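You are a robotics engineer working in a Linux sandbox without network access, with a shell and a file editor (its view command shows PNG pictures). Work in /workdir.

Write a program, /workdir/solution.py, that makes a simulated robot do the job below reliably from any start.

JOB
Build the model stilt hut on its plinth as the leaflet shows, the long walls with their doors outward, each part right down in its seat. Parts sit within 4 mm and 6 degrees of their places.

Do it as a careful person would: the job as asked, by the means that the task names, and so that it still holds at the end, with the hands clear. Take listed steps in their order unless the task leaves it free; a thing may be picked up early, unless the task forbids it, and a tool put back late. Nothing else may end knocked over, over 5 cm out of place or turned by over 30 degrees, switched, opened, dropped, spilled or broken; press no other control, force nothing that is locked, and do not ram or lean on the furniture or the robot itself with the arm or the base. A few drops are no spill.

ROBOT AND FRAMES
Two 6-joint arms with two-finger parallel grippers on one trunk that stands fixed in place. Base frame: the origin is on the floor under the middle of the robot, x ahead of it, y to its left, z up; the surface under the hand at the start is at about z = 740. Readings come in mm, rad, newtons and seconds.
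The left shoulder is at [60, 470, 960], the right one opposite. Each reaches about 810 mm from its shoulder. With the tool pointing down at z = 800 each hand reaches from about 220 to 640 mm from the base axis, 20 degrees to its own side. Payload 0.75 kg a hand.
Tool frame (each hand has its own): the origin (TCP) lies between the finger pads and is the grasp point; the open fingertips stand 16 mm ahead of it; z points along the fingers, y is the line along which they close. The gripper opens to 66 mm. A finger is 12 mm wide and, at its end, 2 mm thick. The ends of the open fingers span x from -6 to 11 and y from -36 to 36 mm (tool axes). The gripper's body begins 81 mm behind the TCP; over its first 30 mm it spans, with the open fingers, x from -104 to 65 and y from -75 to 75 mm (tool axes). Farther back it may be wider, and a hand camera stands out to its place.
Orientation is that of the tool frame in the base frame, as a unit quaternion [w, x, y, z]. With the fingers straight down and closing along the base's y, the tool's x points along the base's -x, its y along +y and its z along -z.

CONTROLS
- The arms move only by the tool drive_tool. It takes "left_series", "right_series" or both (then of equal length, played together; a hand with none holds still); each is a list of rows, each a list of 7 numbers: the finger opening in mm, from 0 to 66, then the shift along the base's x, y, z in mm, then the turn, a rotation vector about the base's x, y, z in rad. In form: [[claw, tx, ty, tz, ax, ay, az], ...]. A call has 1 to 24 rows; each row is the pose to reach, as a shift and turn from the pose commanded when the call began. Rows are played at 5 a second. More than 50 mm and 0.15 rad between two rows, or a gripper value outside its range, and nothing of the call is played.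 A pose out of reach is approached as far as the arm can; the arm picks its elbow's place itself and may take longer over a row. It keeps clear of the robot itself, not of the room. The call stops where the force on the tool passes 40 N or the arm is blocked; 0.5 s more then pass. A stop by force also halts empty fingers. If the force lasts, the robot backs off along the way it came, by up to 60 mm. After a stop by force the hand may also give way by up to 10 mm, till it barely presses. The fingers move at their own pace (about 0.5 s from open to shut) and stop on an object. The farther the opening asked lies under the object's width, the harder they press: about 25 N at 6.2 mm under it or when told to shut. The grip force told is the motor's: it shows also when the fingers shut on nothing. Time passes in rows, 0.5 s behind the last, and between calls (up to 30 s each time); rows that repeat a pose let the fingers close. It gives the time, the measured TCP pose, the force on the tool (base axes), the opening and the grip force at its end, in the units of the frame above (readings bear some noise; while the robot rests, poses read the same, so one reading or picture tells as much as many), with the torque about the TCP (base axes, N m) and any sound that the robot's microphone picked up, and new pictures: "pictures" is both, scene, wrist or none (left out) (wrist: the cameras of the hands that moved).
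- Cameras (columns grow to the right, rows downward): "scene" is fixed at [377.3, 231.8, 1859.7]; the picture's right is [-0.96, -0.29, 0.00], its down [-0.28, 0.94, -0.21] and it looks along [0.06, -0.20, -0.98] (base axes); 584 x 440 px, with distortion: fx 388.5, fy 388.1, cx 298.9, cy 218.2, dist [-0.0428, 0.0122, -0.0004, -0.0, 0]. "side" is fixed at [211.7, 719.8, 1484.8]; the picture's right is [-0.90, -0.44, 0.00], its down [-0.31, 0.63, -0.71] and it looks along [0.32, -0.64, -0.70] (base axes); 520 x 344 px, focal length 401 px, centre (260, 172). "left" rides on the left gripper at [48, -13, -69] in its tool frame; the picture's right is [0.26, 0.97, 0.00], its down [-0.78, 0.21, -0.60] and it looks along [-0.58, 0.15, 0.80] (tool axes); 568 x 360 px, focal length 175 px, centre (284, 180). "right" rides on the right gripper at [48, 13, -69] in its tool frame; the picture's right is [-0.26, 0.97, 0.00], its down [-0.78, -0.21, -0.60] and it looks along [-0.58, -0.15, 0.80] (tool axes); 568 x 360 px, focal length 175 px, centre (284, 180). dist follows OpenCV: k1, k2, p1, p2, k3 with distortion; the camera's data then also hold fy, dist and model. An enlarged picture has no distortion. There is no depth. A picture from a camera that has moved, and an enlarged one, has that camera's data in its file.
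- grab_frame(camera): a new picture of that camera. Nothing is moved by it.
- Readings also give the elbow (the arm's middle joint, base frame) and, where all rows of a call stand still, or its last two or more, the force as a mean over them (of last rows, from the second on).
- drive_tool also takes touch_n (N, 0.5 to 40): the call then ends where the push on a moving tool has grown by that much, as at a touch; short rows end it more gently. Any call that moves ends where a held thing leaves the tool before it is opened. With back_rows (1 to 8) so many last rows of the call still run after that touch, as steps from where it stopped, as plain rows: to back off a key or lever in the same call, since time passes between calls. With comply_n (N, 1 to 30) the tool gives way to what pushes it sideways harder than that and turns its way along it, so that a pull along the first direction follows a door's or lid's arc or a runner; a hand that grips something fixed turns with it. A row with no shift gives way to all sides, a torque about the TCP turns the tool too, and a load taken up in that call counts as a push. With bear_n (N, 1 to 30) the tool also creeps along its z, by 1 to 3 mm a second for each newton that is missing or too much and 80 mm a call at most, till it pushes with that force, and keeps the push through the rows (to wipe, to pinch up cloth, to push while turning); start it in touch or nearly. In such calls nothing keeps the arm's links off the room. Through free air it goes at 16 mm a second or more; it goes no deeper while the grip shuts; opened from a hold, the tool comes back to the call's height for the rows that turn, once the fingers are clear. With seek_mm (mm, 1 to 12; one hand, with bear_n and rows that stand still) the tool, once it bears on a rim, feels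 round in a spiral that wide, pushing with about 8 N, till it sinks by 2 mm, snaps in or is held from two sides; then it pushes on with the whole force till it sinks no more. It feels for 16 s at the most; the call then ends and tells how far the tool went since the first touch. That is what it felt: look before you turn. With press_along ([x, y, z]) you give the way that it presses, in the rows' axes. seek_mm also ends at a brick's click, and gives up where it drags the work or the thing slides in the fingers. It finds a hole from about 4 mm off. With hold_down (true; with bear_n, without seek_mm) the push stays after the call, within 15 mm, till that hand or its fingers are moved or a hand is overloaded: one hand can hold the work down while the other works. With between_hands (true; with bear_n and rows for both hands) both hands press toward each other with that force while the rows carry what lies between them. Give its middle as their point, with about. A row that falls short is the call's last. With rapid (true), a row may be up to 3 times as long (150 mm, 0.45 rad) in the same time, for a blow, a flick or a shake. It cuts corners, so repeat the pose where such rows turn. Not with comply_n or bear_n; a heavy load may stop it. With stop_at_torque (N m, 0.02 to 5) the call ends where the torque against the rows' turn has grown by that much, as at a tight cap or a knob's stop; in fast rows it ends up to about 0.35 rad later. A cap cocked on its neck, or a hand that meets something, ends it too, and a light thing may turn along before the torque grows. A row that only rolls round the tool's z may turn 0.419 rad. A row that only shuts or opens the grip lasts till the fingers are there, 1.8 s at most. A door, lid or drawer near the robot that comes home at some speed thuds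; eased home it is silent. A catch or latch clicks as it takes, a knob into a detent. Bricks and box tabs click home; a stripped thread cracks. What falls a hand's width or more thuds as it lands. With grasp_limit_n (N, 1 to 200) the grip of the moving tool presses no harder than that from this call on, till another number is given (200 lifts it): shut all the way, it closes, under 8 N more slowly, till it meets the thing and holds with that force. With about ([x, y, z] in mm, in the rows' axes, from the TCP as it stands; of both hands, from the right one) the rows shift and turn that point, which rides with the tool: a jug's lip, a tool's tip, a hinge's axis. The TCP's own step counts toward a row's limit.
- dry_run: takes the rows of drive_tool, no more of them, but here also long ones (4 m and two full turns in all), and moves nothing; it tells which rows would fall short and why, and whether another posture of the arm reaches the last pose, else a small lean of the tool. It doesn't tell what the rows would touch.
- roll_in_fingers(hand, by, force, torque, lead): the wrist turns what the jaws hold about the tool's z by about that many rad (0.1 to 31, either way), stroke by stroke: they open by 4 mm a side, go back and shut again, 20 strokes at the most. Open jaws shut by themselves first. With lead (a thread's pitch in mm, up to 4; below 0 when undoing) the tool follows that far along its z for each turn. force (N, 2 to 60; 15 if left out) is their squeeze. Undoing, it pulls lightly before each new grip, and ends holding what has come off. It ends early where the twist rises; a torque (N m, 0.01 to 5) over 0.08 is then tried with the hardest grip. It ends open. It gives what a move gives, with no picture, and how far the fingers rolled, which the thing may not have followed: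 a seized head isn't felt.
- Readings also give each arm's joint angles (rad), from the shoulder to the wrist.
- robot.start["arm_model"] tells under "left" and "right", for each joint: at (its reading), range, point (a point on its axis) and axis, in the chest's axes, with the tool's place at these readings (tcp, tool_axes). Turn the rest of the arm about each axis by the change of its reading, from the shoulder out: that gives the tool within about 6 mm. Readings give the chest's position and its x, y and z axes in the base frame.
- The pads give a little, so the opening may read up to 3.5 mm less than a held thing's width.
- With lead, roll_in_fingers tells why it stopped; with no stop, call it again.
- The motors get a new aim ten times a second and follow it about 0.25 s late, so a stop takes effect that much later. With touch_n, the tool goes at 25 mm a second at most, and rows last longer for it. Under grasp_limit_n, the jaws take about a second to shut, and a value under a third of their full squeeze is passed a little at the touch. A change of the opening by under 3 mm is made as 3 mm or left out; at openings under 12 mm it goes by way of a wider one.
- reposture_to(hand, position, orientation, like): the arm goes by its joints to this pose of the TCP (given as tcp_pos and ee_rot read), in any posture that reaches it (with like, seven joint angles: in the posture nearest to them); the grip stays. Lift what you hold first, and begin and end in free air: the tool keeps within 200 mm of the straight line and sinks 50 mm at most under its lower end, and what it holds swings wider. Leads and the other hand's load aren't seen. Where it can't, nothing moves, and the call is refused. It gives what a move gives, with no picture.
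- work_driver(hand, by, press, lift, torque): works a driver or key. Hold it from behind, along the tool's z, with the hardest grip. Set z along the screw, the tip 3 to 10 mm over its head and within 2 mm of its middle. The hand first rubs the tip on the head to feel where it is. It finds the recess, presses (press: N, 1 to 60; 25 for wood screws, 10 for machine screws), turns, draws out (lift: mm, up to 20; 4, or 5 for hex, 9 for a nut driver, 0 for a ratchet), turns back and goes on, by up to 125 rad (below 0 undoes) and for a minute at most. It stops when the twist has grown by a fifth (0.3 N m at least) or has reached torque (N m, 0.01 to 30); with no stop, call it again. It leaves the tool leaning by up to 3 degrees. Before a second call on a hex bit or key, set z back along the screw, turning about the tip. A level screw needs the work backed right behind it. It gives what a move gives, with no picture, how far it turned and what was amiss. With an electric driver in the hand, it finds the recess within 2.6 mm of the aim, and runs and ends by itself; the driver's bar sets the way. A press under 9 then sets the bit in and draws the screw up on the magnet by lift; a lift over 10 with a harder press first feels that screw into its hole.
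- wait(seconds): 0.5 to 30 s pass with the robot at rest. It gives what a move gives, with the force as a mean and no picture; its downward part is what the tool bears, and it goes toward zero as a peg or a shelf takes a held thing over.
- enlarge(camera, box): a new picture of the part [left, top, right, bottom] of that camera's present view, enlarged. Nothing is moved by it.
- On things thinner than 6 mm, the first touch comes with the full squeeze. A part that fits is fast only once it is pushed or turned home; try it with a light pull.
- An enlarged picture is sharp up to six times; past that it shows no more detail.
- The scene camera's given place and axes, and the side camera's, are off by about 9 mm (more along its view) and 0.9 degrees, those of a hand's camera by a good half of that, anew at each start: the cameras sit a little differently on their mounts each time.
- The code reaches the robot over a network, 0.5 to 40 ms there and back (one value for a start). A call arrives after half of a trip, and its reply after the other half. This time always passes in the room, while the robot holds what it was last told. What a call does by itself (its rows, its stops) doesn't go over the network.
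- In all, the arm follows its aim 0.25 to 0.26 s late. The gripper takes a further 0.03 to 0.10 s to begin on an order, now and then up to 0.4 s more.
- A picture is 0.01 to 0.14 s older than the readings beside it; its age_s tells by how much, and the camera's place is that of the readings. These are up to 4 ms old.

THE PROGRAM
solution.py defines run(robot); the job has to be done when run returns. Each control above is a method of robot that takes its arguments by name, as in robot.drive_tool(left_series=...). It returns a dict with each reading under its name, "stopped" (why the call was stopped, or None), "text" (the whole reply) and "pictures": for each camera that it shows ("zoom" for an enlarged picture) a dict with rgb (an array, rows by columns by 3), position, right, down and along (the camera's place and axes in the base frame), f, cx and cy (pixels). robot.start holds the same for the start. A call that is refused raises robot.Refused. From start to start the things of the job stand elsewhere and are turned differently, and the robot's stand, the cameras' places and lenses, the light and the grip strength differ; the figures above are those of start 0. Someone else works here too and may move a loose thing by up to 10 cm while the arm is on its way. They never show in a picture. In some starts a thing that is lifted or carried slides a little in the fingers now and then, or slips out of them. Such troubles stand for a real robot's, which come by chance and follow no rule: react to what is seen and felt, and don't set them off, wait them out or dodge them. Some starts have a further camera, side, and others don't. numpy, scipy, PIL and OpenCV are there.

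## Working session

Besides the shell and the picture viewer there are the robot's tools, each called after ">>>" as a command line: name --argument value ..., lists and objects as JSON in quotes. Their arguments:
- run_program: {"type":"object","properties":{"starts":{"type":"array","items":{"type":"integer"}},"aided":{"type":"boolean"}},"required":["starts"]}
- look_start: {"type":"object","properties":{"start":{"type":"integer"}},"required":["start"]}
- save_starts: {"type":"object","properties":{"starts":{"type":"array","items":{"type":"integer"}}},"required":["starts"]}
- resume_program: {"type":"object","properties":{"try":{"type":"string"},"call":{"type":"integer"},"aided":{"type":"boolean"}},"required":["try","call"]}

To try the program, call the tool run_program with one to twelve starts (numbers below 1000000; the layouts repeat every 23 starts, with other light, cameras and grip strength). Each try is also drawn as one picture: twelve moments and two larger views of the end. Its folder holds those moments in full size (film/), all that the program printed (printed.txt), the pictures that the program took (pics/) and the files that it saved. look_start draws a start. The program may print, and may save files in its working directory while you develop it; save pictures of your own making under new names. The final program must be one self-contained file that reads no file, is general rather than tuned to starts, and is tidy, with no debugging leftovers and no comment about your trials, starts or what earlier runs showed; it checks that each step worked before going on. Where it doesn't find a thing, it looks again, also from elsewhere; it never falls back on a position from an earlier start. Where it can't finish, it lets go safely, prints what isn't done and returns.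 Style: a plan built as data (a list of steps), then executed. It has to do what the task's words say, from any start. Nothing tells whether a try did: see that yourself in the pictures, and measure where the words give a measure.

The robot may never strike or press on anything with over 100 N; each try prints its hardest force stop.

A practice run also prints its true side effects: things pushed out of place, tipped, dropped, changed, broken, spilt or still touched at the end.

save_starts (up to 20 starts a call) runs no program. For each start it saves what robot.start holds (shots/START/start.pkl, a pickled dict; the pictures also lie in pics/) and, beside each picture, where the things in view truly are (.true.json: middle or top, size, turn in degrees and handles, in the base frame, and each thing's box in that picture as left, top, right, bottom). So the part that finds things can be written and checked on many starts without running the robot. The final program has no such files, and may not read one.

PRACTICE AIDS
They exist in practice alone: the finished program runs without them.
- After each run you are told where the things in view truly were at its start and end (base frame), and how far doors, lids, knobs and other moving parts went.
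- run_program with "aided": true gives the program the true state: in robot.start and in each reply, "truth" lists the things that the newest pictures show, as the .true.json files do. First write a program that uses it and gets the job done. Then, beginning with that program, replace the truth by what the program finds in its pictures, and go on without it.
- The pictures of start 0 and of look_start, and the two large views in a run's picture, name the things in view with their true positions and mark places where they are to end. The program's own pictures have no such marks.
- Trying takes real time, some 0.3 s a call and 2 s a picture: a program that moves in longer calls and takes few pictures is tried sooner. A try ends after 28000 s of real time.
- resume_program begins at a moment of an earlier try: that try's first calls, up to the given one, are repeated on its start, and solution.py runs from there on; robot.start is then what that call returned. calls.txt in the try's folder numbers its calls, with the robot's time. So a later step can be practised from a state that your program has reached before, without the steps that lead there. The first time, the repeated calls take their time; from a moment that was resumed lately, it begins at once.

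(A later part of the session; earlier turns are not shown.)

>>> run_program --starts '[23,24,25,26,27,28,29,30,31,32,33,34]'

```text
start 23: the program ran to its end; ended at 4 s after 12 calls; force stops 0; side effects: none; picture: runs/017_start23/film.png
truly, at the start (base frame, mm): hut plinth middle [528.0, 5.0, 755.0], turned -97.0 degrees; dark stilt middle [375.0, 269.0, 782.0], turned -91.0 degrees; dark stilt middle [375.0, 223.0, 782.0], turned -91.0 degrees; dark stilt middle [374.0, 177.0, 782.0], turned -91.0 degrees; dark stilt middle [373.0, 131.0, 782.0], turned -91.0 degrees; dark beam middle [488.0, 177.0, 754.0], turned -97.0 degrees; deck board middle [517.0, 262.0, 747.0], turned -4.0 degrees; long wall middle [375.0, -175.0, 768.0], turned 78.0 degrees; white end wall middle [498.0, -164.0, 764.0], turned -135.0 degrees; roof half middle [602.0, -194.0, 762.0], turned -87.0 degrees; white railing middle [689.0, -417.0, 756.0], turned 160.0 degrees; dark beam middle [360.0, -13.0, 754.0], turned 170.0 degrees; deck board middle [592.0, 412.0, 747.0], turned 15.0 degrees; long wall middle [428.0, -211.0, 768.0], turned -101.0 degrees; white end wall middle [607.0, -291.0, 764.0], turned 130.0 degrees; roof half middle [708.0, -296.0, 762.0], turned 72.0 degrees
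truly, at the end (base frame, mm): hut plinth middle [528.0, 5.0, 755.0], turned -97.0 degrees; dark stilt middle [375.0, 269.0, 782.0], turned -91.0 degrees; dark stilt middle [375.0, 223.0, 782.0], turned -91.0 degrees; dark stilt middle [374.0, 177.0, 782.0], turned -91.0 degrees; dark stilt middle [373.0, 131.0, 782.0], turned -91.0 degrees; dark beam middle [488.0, 177.0, 754.0], turned -97.0 degrees; deck board middle [517.0, 262.0, 747.0], turned -4.0 degrees; long wall middle [375.0, -175.0, 768.0], turned 78.0 degrees; white end wall middle [498.0, -164.0, 764.0], turned -135.0 degrees; roof half middle [602.0, -194.0, 762.0], turned -87.0 degrees; white railing middle [689.0, -417.0, 756.0], turned 160.0 degrees; dark beam middle [360.0, -13.0, 754.0], turned 170.0 degrees; deck board middle [592.0, 412.0, 747.0], turned 15.0 degrees; long wall middle [428.0, -211.0, 768.0], turned -101.0 degrees; white end wall middle [607.0, -291.0, 764.0], turned 130.0 degrees; roof half middle [708.0, -296.0, 762.0], turned 72.0 degrees

start 24: the program ran to its end; ended at 4 s after 13 calls; force stops 0; side effects: none; picture: runs/017_start24/film.png
truly, at the start (base frame, mm): hut plinth middle [474.0, -74.0, 755.0], turned 84.0 degrees; dark stilt middle [354.0, 222.0, 782.0], turned -85.0 degrees; dark stilt middle [358.0, 176.0, 782.0], turned -85.0 degrees; dark stilt middle [362.0, 130.0, 782.0], turned -85.0 degrees; dark stilt middle [367.0, 84.0, 782.0], turned -85.0 degrees; dark beam middle [546.0, 82.0, 754.0], turned -81.0 degrees; deck board middle [595.0, 226.0, 747.0], turned -12.0 degrees; long wall middle [369.0, -323.0, 768.0], turned -83.0 degrees; white end wall middle [469.0, -247.0, 764.0], turned 37.0 degrees; roof half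 middle [563.0, -248.0, 762.0], turned -100.0 degrees; white railing middle [509.0, -507.0, 756.0], turned 44.0 degrees; dark beam middle [504.0, 139.0, 754.0], turned -90.0 degrees; deck board middle [526.0, 335.0, 747.0], turned 0.0 degrees; long wall middle [424.0, -301.0, 768.0], turned -89.0 degrees; white end wall middle [534.0, -327.0, 764.0], turned -136.0 degrees; roof half middle [671.0, -361.0, 762.0], turned -177.0 degrees
truly, at the end (base frame, mm): hut plinth middle [474.0, -74.0, 755.0], turned 84.0 degrees; dark stilt middle [354.0, 222.0, 782.0], turned -85.0 degrees; dark stilt middle [358.0, 176.0, 782.0], turned -85.0 degrees; dark stilt middle [362.0, 130.0, 782.0], turned -85.0 degrees; dark stilt middle [367.0, 84.0, 782.0], turned -85.0 degrees; dark beam middle [546.0, 82.0, 754.0], turned -81.0 degrees; deck board middle [595.0, 226.0, 747.0], turned -12.0 degrees; long wall middle [369.0, -323.0, 768.0], turned -83.0 degrees; white end wall middle [469.0, -247.0, 764.0], turned 37.0 degrees; roof half middle [563.0, -248.0, 762.0], turned -100.0 degrees; white railing middle [509.0, -507.0, 756.0], turned 44.0 degrees; dark beam middle [504.0, 139.0, 754.0], turned -90.0 degrees; deck board middle [526.0, 335.0, 747.0], turned 0.0 degrees; long wall middle [424.0, -301.0, 768.0], turned -89.0 degrees; white end wall middle [534.0, -327.0, 764.0], turned -136.0 degrees; roof half middle [671.0, -361.0, 762.0], turned -177.0 degrees

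start 25: the program ran to its end; ended at 4 s after 13 calls; force stops 0; side effects: none; picture: runs/017_start25/film.png
truly, at the start (base frame, mm): hut plinth middle [572.0, 59.0, 755.0], turned -90.0 degrees; dark stilt middle [389.0, 329.0, 782.0], turned -88.0 degrees; dark stilt middle [391.0, 283.0, 782.0], turned -88.0 degrees; dark stilt middle [392.0, 237.0, 782.0], turned -88.0 degrees; dark stilt middle [394.0, 191.0, 782.0], turned -88.0 degrees; dark beam middle [559.0, 208.0, 754.0], turned -85.0 degrees; deck board middle [771.0, 350.0, 747.0], turned 0.0 degrees; long wall middle [412.0, -161.0, 768.0], turned -110.0 degrees; white end wall middle [554.0, -108.0, 764.0], turned -13.0 degrees; roof half middle [466.0, -381.0, 762.0], turned 6.0 degrees; white railing middle [509.0, -253.0, 756.0], turned -125.0 degrees; dark beam middle [484.0, 310.0, 754.0], turned 43.0 degrees; deck board middle [552.0, 489.0, 747.0], turned 125.0 degrees; long wall middle [514.0, -170.0, 768.0], turned -5.0 degrees; white end wall middle [644.0, -187.0, 764.0], turned 30.0 degrees; roof half middle [730.0, -301.0, 762.0], turned 0.0 degrees
truly, at the end (base frame, mm): hut plinth middle [572.0, 59.0, 755.0], turned -90.0 degrees; dark stilt middle [389.0, 329.0, 782.0], turned -88.0 degrees; dark stilt middle [391.0, 283.0, 782.0], turned -88.0 degrees; dark stilt middle [392.0, 237.0, 782.0], turned -88.0 degrees; dark stilt middle [394.0, 191.0, 782.0], turned -88.0 degrees; dark beam middle [559.0, 208.0, 754.0], turned -85.0 degrees; deck board middle [771.0, 350.0, 747.0], turned 0.0 degrees; long wall middle [412.0, -161.0, 768.0], turned -110.0 degrees; white end wall middle [554.0, -108.0, 764.0], turned -13.0 degrees; roof half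 middle [466.0, -381.0, 762.0], turned 6.0 degrees; white railing middle [509.0, -253.0, 756.0], turned -125.0 degrees; dark beam middle [484.0, 310.0, 754.0], turned 43.0 degrees; deck board middle [552.0, 489.0, 747.0], turned 125.0 degrees; long wall middle [514.0, -170.0, 768.0], turned -5.0 degrees; white end wall middle [644.0, -187.0, 764.0], turned 30.0 degrees; roof half middle [730.0, -301.0, 762.0], turned 0.0 degrees

start 26: the program ran to its end; ended at 4 s after 15 calls; force stops 0; side effects: none; picture: runs/017_start26/film.png
truly, at the start (base frame, mm): hut plinth middle [469.0, -38.0, 755.0], turned -88.0 degrees; dark stilt middle [329.0, 251.0, 782.0], turned -88.0 degrees; dark stilt middle [330.0, 205.0, 782.0], turned -88.0 degrees; dark stilt middle [331.0, 159.0, 782.0], turned -88.0 degrees; dark stilt middle [332.0, 113.0, 782.0], turned -88.0 degrees; dark beam middle [469.0, 227.0, 754.0], turned 90.0 degrees; deck board middle [630.0, 312.0, 747.0], turned 18.0 degrees; long wall middle [295.0, -250.0, 768.0], turned -68.0 degrees; white end wall middle [514.0, -228.0, 764.0], turned -112.0 degrees; roof half middle [287.0, -75.0, 762.0], turned -20.0 degrees; white railing middle [419.0, -314.0, 756.0], turned -66.0 degrees; dark beam middle [272.0, 209.0, 754.0], turned -174.0 degrees; deck board middle [420.0, 367.0, 747.0], turned 84.0 degrees; long wall middle [397.0, -230.0, 768.0], turned -16.0 degrees; white end wall middle [582.0, -276.0, 764.0], turned -105.0 degrees; roof half middle [438.0, -412.0, 762.0], turned -51.0 degrees
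truly, at the end (base frame, mm): hut plinth middle [469.0, -38.0, 755.0], turned -88.0 degrees; dark stilt middle [329.0, 251.0, 782.0], turned -88.0 degrees; dark stilt middle [330.0, 205.0, 782.0], turned -88.0 degrees; dark stilt middle [331.0, 159.0, 782.0], turned -88.0 degrees; dark stilt middle [332.0, 113.0, 782.0], turned -88.0 degrees; dark beam middle [469.0, 227.0, 754.0], turned 90.0 degrees; deck board middle [630.0, 312.0, 747.0], turned 18.0 degrees; long wall middle [295.0, -250.0, 768.0], turned -68.0 degrees; white end wall middle [514.0, -228.0, 764.0], turned -112.0 degrees; roof half middle [287.0, -75.0, 762.0], turned -20.0 degrees; white railing middle [419.0, -314.0, 756.0], turned -66.0 degrees; dark beam middle [272.0, 209.0, 754.0], turned -174.0 degrees; deck board middle [420.0, 367.0, 747.0], turned 84.0 degrees; long wall middle [397.0, -230.0, 768.0], turned -16.0 degrees; white end wall middle [582.0, -276.0, 764.0], turned -105.0 degrees; roof half middle [438.0, -412.0, 762.0], turned -51.0 degrees

start 27: the program ran to its end; ended at 4 s after 10 calls; force stops 0; side effects: none; picture: runs/017_start27/film.png
truly, at the start (base frame, mm): hut plinth middle [522.0, 50.0, 755.0], turned -85.0 degrees; dark stilt middle [347.0, 284.0, 782.0], turned -94.0 degrees; dark stilt middle [344.0, 238.0, 782.0], turned -94.0 degrees; dark stilt middle [341.0, 192.0, 782.0], turned -94.0 degrees; dark stilt middle [338.0, 146.0, 782.0], turned -94.0 degrees; dark beam middle [562.0, 225.0, 754.0], turned 75.0 degrees; deck board middle [496.0, 537.0, 747.0], turned 170.0 degrees; long wall middle [390.0, -206.0, 768.0], turned 89.0 degrees; white end wall middle [365.0, -49.0, 764.0], turned -156.0 degrees; roof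 half middle [581.0, -176.0, 762.0], turned 93.0 degrees; white railing middle [326.0, -231.0, 756.0], turned -19.0 degrees; dark beam middle [694.0, 357.0, 754.0], turned 132.0 degrees; deck board middle [480.0, 399.0, 747.0], turned -5.0 degrees; long wall middle [427.0, -170.0, 768.0], turned -87.0 degrees; white end wall middle [476.0, -260.0, 764.0], turned 26.0 degrees; roof half middle [613.0, -283.0, 762.0], turned -95.0 degrees
truly, at the end (base frame, mm): hut plinth middle [522.0, 50.0, 755.0], turned -85.0 degrees; dark stilt middle [347.0, 284.0, 782.0], turned -94.0 degrees; dark stilt middle [344.0, 238.0, 782.0], turned -94.0 degrees; dark stilt middle [341.0, 192.0, 782.0], turned -94.0 degrees; dark stilt middle [338.0, 146.0, 782.0], turned -94.0 degrees; dark beam middle [562.0, 225.0, 754.0], turned 75.0 degrees; deck board middle [496.0, 537.0, 747.0], turned 170.0 degrees; long wall middle [390.0, -206.0, 768.0], turned 89.0 degrees; white end wall middle [365.0, -49.0, 764.0], turned -156.0 degrees; roof half middle [581.0, -176.0, 762.0], turned 93.0 degrees; white railing middle [326.0, -231.0, 756.0], turned -19.0 degrees; dark beam middle [694.0, 357.0, 754.0], turned 132.0 degrees; deck board middle [480.0, 399.0, 747.0], turned -5.0 degrees; long wall middle [427.0, -170.0, 768.0], turned -87.0 degrees; white end wall middle [476.0, -260.0, 764.0], turned 26.0 degrees; roof half middle [613.0, -283.0, 762.0], turned -95.0 degrees

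start 28: the program ran to its end; ended at 4 s after 12 calls; force stops 0; side effects: none; picture: runs/017_start28/film.png
truly, at the start (base frame, mm): hut plinth middle [531.0, 44.0, 755.0], turned -93.0 degrees; dark stilt middle [347.0, 324.0, 782.0], turned -96.0 degrees; dark stilt middle [342.0, 279.0, 782.0], turned -96.0 degrees; dark stilt middle [337.0, 233.0, 782.0], turned -96.0 degrees; dark stilt middle [333.0, 187.0, 782.0], turned -96.0 degrees; dark beam middle [522.0, 235.0, 754.0], turned -51.0 degrees; deck board middle [622.0, 494.0, 747.0], turned 69.0 degrees; long wall middle [344.0, -233.0, 768.0], turned -95.0 degrees; white end wall middle [507.0, -139.0, 764.0], turned -71.0 degrees; roof half middle [338.0, -74.0, 762.0], turned 102.0 degrees; white railing middle [643.0, -389.0, 756.0], turned -43.0 degrees; dark beam middle [355.0, 43.0, 754.0], turned -45.0 degrees; deck board middle [489.0, 436.0, 747.0], turned -94.0 degrees; long wall middle [451.0, -160.0, 768.0], turned -84.0 degrees; white end wall middle [400.0, -224.0, 764.0], turned 84.0 degrees; roof half middle [677.0, -248.0, 762.0], turned -86.0 degrees
truly, at the end (base frame, mm): hut plinth middle [531.0, 44.0, 755.0], turned -93.0 degrees; dark stilt middle [347.0, 324.0, 782.0], turned -96.0 degrees; dark stilt middle [342.0, 279.0, 782.0], turned -96.0 degrees; dark stilt middle [337.0, 233.0, 782.0], turned -96.0 degrees; dark stilt middle [333.0, 187.0, 782.0], turned -96.0 degrees; dark beam middle [522.0, 235.0, 754.0], turned -51.0 degrees; deck board middle [622.0, 494.0, 747.0], turned 69.0 degrees; long wall middle [344.0, -233.0, 768.0], turned -95.0 degrees; white end wall middle [507.0, -139.0, 764.0], turned -71.0 degrees; roof half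 middle [338.0, -74.0, 762.0], turned 102.0 degrees; white railing middle [643.0, -389.0, 756.0], turned -43.0 degrees; dark beam middle [355.0, 43.0, 754.0], turned -45.0 degrees; deck board middle [489.0, 436.0, 747.0], turned -94.0 degrees; long wall middle [451.0, -160.0, 768.0], turned -84.0 degrees; white end wall middle [400.0, -224.0, 764.0], turned 84.0 degrees; roof half middle [677.0, -248.0, 762.0], turned -86.0 degrees

start 29: the program ran to its end; ended at 4 s after 12 calls; force stops 0; side effects: none; picture: runs/017_start29/film.png
truly, at the start (base frame, mm): hut plinth middle [541.0, -27.0, 755.0], turned -93.0 degrees; dark stilt middle [375.0, 240.0, 782.0], turned -91.0 degrees; dark stilt middle [375.0, 194.0, 782.0], turned -91.0 degrees; dark stilt middle [374.0, 148.0, 782.0], turned -91.0 degrees; dark stilt middle [374.0, 102.0, 782.0], turned -91.0 degrees; dark beam middle [352.0, 5.0, 754.0], turned 54.0 degrees; deck board middle [734.0, 264.0, 747.0], turned -21.0 degrees; long wall middle [356.0, -218.0, 768.0], turned -101.0 degrees; white end wall middle [510.0, -187.0, 764.0], turned -129.0 degrees; roof half middle [610.0, -200.0, 762.0], turned -90.0 degrees; white railing middle [593.0, -435.0, 756.0], turned -166.0 degrees; dark beam middle [483.0, 204.0, 754.0], turned 167.0 degrees; deck board middle [490.0, 446.0, 747.0], turned -58.0 degrees; long wall middle [414.0, -233.0, 768.0], turned -95.0 degrees; white end wall middle [539.0, -273.0, 764.0], turned -75.0 degrees; roof half middle [473.0, -478.0, 762.0], turned -178.0 degrees
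truly, at the end (base frame, mm): hut plinth middle [541.0, -27.0, 755.0], turned -93.0 degrees; dark stilt middle [375.0, 240.0, 782.0], turned -91.0 degrees; dark stilt middle [375.0, 194.0, 782.0], turned -91.0 degrees; dark stilt middle [374.0, 148.0, 782.0], turned -91.0 degrees; dark stilt middle [374.0, 102.0, 782.0], turned -91.0 degrees; dark beam middle [352.0, 5.0, 754.0], turned 54.0 degrees; deck board middle [734.0, 264.0, 747.0], turned -21.0 degrees; long wall middle [356.0, -218.0, 768.0], turned -101.0 degrees; white end wall middle [510.0, -187.0, 764.0], turned -129.0 degrees; roof half middle [610.0, -200.0, 762.0], turned -90.0 degrees; white railing middle [593.0, -435.0, 756.0], turned -166.0 degrees; dark beam middle [483.0, 204.0, 754.0], turned 167.0 degrees; deck board middle [490.0, 446.0, 747.0], turned -58.0 degrees; long wall middle [414.0, -233.0, 768.0], turned -95.0 degrees; white end wall middle [539.0, -273.0, 764.0], turned -75.0 degrees; roof half middle [473.0, -478.0, 762.0], turned -178.0 degrees

start 30: the program ran to its end; ended at 4 s after 12 calls; force stops 0; side effects: none; picture: runs/017_start30/film.png
truly, at the start (base frame, mm): hut plinth middle [492.0, 90.0, 755.0], turned -88.0 degrees; dark stilt middle [339.0, 299.0, 782.0], turned -91.0 degrees; dark stilt middle [338.0, 253.0, 782.0], turned -91.0 degrees; dark stilt middle [337.0, 207.0, 782.0], turned -91.0 degrees; dark stilt middle [336.0, 161.0, 782.0], turned -91.0 degrees; dark beam middle [435.0, 254.0, 754.0], turned -90.0 degrees; deck board middle [613.0, 409.0, 747.0], turned -161.0 degrees; long wall middle [321.0, -176.0, 768.0], turned 96.0 degrees; white end wall middle [452.0, -69.0, 764.0], turned -107.0 degrees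; roof half middle [540.0, -148.0, 762.0], turned -83.0 degrees; white railing middle [346.0, -4.0, 756.0], turned 0.0 degrees; dark beam middle [454.0, 306.0, 754.0], turned -103.0 degrees; deck board middle [369.0, 484.0, 747.0], turned 88.0 degrees; long wall middle [277.0, -24.0, 768.0], turned -81.0 degrees; white end wall middle [427.0, -120.0, 764.0], turned -103.0 degrees; roof half middle [559.0, -257.0, 762.0], turned -162.0 degrees
truly, at the end (base frame, mm): hut plinth middle [492.0, 90.0, 755.0], turned -88.0 degrees; dark stilt middle [339.0, 299.0, 782.0], turned -91.0 degrees; dark stilt middle [338.0, 253.0, 782.0], turned -91.0 degrees; dark stilt middle [337.0, 207.0, 782.0], turned -91.0 degrees; dark stilt middle [336.0, 161.0, 782.0], turned -91.0 degrees; dark beam middle [435.0, 254.0, 754.0], turned -90.0 degrees; deck board middle [613.0, 409.0, 747.0], turned -161.0 degrees; long wall middle [321.0, -176.0, 768.0], turned 96.0 degrees; white end wall middle [452.0, -69.0, 764.0], turned -107.0 degrees; roof half middle [540.0, -148.0, 762.0], turned -83.0 degrees; white railing middle [346.0, -4.0, 756.0], turned 0.0 degrees; dark beam middle [454.0, 306.0, 754.0], turned -103.0 degrees; deck board middle [369.0, 484.0, 747.0], turned 88.0 degrees; long wall middle [277.0, -24.0, 768.0], turned -81.0 degrees; white end wall middle [427.0, -120.0, 764.0], turned -103.0 degrees; roof half middle [559.0, -257.0, 762.0], turned -162.0 degrees

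start 31: the program ran to its end; ended at 4 s after 11 calls; force stops 0; side effects: none; picture: runs/017_start31/film.png
truly, at the start (base frame, mm): hut plinth middle [542.0, -121.0, 755.0], turned -91.0 degrees; dark stilt middle [362.0, 184.0, 782.0], turned -90.0 degrees; dark stilt middle [361.0, 138.0, 782.0], turned -90.0 degrees; dark stilt middle [361.0, 92.0, 782.0], turned -90.0 degrees; dark stilt middle [361.0, 46.0, 782.0], turned -90.0 degrees; dark beam middle [366.0, -123.0, 754.0], turned 34.0 degrees; deck board middle [608.0, 194.0, 747.0], turned 178.0 degrees; long wall middle [346.0, -335.0, 768.0], turned -66.0 degrees; white end wall middle [491.0, -269.0, 764.0], turned -54.0 degrees; roof half middle [523.0, -476.0, 762.0], turned -118.0 degrees; white railing middle [343.0, -422.0, 756.0], turned 95.0 degrees; dark beam middle [468.0, 40.0, 754.0], turned -111.0 degrees; deck board middle [560.0, 352.0, 747.0], turned 151.0 degrees; long wall middle [404.0, -296.0, 768.0], turned -94.0 degrees; white end wall middle [560.0, -290.0, 764.0], turned 28.0 degrees; roof half middle [711.0, -395.0, 762.0], turned -137.0 degrees
truly, at the end (base frame, mm): hut plinth middle [542.0, -121.0, 755.0], turned -91.0 degrees; dark stilt middle [362.0, 184.0, 782.0], turned -90.0 degrees; dark stilt middle [361.0, 138.0, 782.0], turned -90.0 degrees; dark stilt middle [361.0, 92.0, 782.0], turned -90.0 degrees; dark stilt middle [361.0, 46.0, 782.0], turned -90.0 degrees; dark beam middle [366.0, -123.0, 754.0], turned 34.0 degrees; deck board middle [608.0, 194.0, 747.0], turned 178.0 degrees; long wall middle [346.0, -335.0, 768.0], turned -66.0 degrees; white end wall middle [491.0, -269.0, 764.0], turned -54.0 degrees; roof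 half middle [523.0, -476.0, 762.0], turned -118.0 degrees; white railing middle [343.0, -422.0, 756.0], turned 95.0 degrees; dark beam middle [468.0, 40.0, 754.0], turned -111.0 degrees; deck board middle [560.0, 352.0, 747.0], turned 151.0 degrees; long wall middle [404.0, -296.0, 768.0], turned -94.0 degrees; white end wall middle [560.0, -290.0, 764.0], turned 28.0 degrees; roof half middle [711.0, -395.0, 762.0], turned -137.0 degrees

start 32: the program ran to its end; ended at 4 s after 14 calls; force stops 0; side effects: none; picture: runs/017_start32/film.png
truly, at the start (base frame, mm): hut plinth middle [577.0, -20.0, 755.0], turned -90.0 degrees; dark stilt middle [399.0, 255.0, 782.0], turned -97.0 degrees; dark stilt middle [393.0, 209.0, 782.0], turned -97.0 degrees; dark stilt middle [387.0, 164.0, 782.0], turned -97.0 degrees; dark stilt middle [381.0, 118.0, 782.0], turned -97.0 degrees; dark beam middle [402.0, -38.0, 754.0], turned -152.0 degrees; deck board middle [698.0, 241.0, 747.0], turned -168.0 degrees; long wall middle [404.0, -246.0, 768.0], turned -74.0 degrees; white end wall middle [673.0, -226.0, 764.0], turned -42.0 degrees; roof half middle [558.0, -403.0, 762.0], turned -144.0 degrees; white railing middle [455.0, -320.0, 756.0], turned -3.0 degrees; dark beam middle [523.0, 293.0, 754.0], turned 155.0 degrees; deck board middle [671.0, 400.0, 747.0], turned -35.0 degrees; long wall middle [507.0, -238.0, 768.0], turned -109.0 degrees; white end wall middle [575.0, -269.0, 764.0], turned -144.0 degrees; roof half middle [673.0, -363.0, 762.0], turned -5.0 degrees
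truly, at the end (base frame, mm): hut plinth middle [577.0, -20.0, 755.0], turned -90.0 degrees; dark stilt middle [399.0, 255.0, 782.0], turned -97.0 degrees; dark stilt middle [393.0, 209.0, 782.0], turned -97.0 degrees; dark stilt middle [387.0, 164.0, 782.0], turned -97.0 degrees; dark stilt middle [381.0, 118.0, 782.0], turned -97.0 degrees; dark beam middle [402.0, -38.0, 754.0], turned -152.0 degrees; deck board middle [698.0, 241.0, 747.0], turned -168.0 degrees; long wall middle [404.0, -246.0, 768.0], turned -74.0 degrees; white end wall middle [673.0, -226.0, 764.0], turned -42.0 degrees; roof half middle [558.0, -403.0, 762.0], turned -144.0 degrees; white railing middle [455.0, -320.0, 756.0], turned -3.0 degrees; dark beam middle [523.0, 293.0, 754.0], turned 155.0 degrees; deck board middle [671.0, 400.0, 747.0], turned -35.0 degrees; long wall middle [507.0, -238.0, 768.0], turned -109.0 degrees; white end wall middle [575.0, -269.0, 764.0], turned -144.0 degrees; roof half middle [673.0, -363.0, 762.0], turned -5.0 degrees

start 33: the program ran to its end; ended at 4 s after 12 calls; force stops 0; side effects: none; picture: runs/017_start33/film.png
truly, at the start (base frame, mm): hut plinth middle [546.0, -51.0, 755.0], turned -85.0 degrees; dark stilt middle [378.0, 205.0, 782.0], turned -88.0 degrees; dark stilt middle [380.0, 159.0, 782.0], turned -88.0 degrees; dark stilt middle [382.0, 113.0, 782.0], turned -88.0 degrees; dark stilt middle [383.0, 67.0, 782.0], turned -88.0 degrees; dark beam middle [607.0, 391.0, 754.0], turned 34.0 degrees; deck board middle [521.0, 198.0, 747.0], turned -12.0 degrees; long wall middle [330.0, -352.0, 768.0], turned 76.0 degrees; white end wall middle [462.0, -252.0, 764.0], turned 163.0 degrees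; roof half middle [360.0, -84.0, 762.0], turned 102.0 degrees; white railing middle [462.0, -443.0, 756.0], turned -95.0 degrees; dark beam middle [350.0, -4.0, 754.0], turned -108.0 degrees; deck board middle [477.0, 397.0, 747.0], turned 91.0 degrees; long wall middle [386.0, -231.0, 768.0], turned -82.0 degrees; white end wall middle [566.0, -239.0, 764.0], turned -127.0 degrees; roof half middle [598.0, -337.0, 762.0], turned -131.0 degrees
truly, at the end (base frame, mm): hut plinth middle [546.0, -51.0, 755.0], turned -85.0 degrees; dark stilt middle [378.0, 205.0, 782.0], turned -88.0 degrees; dark stilt middle [380.0, 159.0, 782.0], turned -88.0 degrees; dark stilt middle [382.0, 113.0, 782.0], turned -88.0 degrees; dark stilt middle [383.0, 67.0, 782.0], turned -88.0 degrees; dark beam middle [607.0, 391.0, 754.0], turned 34.0 degrees; deck board middle [521.0, 198.0, 747.0], turned -12.0 degrees; long wall middle [330.0, -352.0, 768.0], turned 76.0 degrees; white end wall middle [462.0, -252.0, 764.0], turned 163.0 degrees; roof half middle [360.0, -84.0, 762.0], turned 102.0 degrees; white railing middle [462.0, -443.0, 756.0], turned -95.0 degrees; dark beam middle [350.0, -4.0, 754.0], turned -108.0 degrees; deck board middle [477.0, 397.0, 747.0], turned 91.0 degrees; long wall middle [386.0, -231.0, 768.0], turned -82.0 degrees; white end wall middle [566.0, -239.0, 764.0], turned -127.0 degrees; roof half middle [598.0, -337.0, 762.0], turned -131.0 degrees

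start 34: the program ran to its end; ended at 4 s after 12 calls; force stops 0; side effects: none; picture: runs/017_start34/film.png
truly, at the start (base frame, mm): hut plinth middle [507.0, -75.0, 755.0], turned -90.0 degrees; dark stilt middle [415.0, 221.0, 782.0], turned -90.0 degrees; dark stilt middle [415.0, 175.0, 782.0], turned -90.0 degrees; dark stilt middle [415.0, 129.0, 782.0], turned -90.0 degrees; dark stilt middle [415.0, 83.0, 782.0], turned -90.0 degrees; dark beam middle [509.0, 114.0, 754.0], turned 60.0 degrees; deck board middle [582.0, 266.0, 747.0], turned -23.0 degrees; long wall middle [429.0, -308.0, 768.0], turned 86.0 degrees; white end wall middle [531.0, -239.0, 764.0], turned -95.0 degrees; roof half middle [745.0, -432.0, 762.0], turned -34.0 degrees; white railing middle [592.0, -551.0, 756.0], turned 105.0 degrees; dark beam middle [746.0, 289.0, 754.0], turned 37.0 degrees; deck board middle [495.0, 413.0, 747.0], turned 23.0 degrees; long wall middle [485.0, -323.0, 768.0], turned -102.0 degrees; white end wall middle [723.0, -337.0, 764.0], turned -19.0 degrees; roof half middle [623.0, -427.0, 762.0], turned 10.0 degrees
truly, at the end (base frame, mm): hut plinth middle [507.0, -75.0, 755.0], turned -90.0 degrees; dark stilt middle [415.0, 221.0, 782.0], turned -90.0 degrees; dark stilt middle [415.0, 175.0, 782.0], turned -90.0 degrees; dark stilt middle [415.0, 129.0, 782.0], turned -90.0 degrees; dark stilt middle [415.0, 83.0, 782.0], turned -90.0 degrees; dark beam middle [509.0, 114.0, 754.0], turned 60.0 degrees; deck board middle [582.0, 266.0, 747.0], turned -23.0 degrees; long wall middle [429.0, -308.0, 768.0], turned 86.0 degrees; white end wall middle [531.0, -239.0, 764.0], turned -95.0 degrees; roof half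 middle [745.0, -432.0, 762.0], turned -34.0 degrees; white railing middle [592.0, -551.0, 756.0], turned 105.0 degrees; dark beam middle [746.0, 289.0, 754.0], turned 37.0 degrees; deck board middle [495.0, 413.0, 747.0], turned 23.0 degrees; long wall middle [485.0, -323.0, 768.0], turned -102.0 degrees; white end wall middle [723.0, -337.0, 764.0], turned -19.0 degrees; roof half middle [623.0, -427.0, 762.0], turned 10.0 degrees
```

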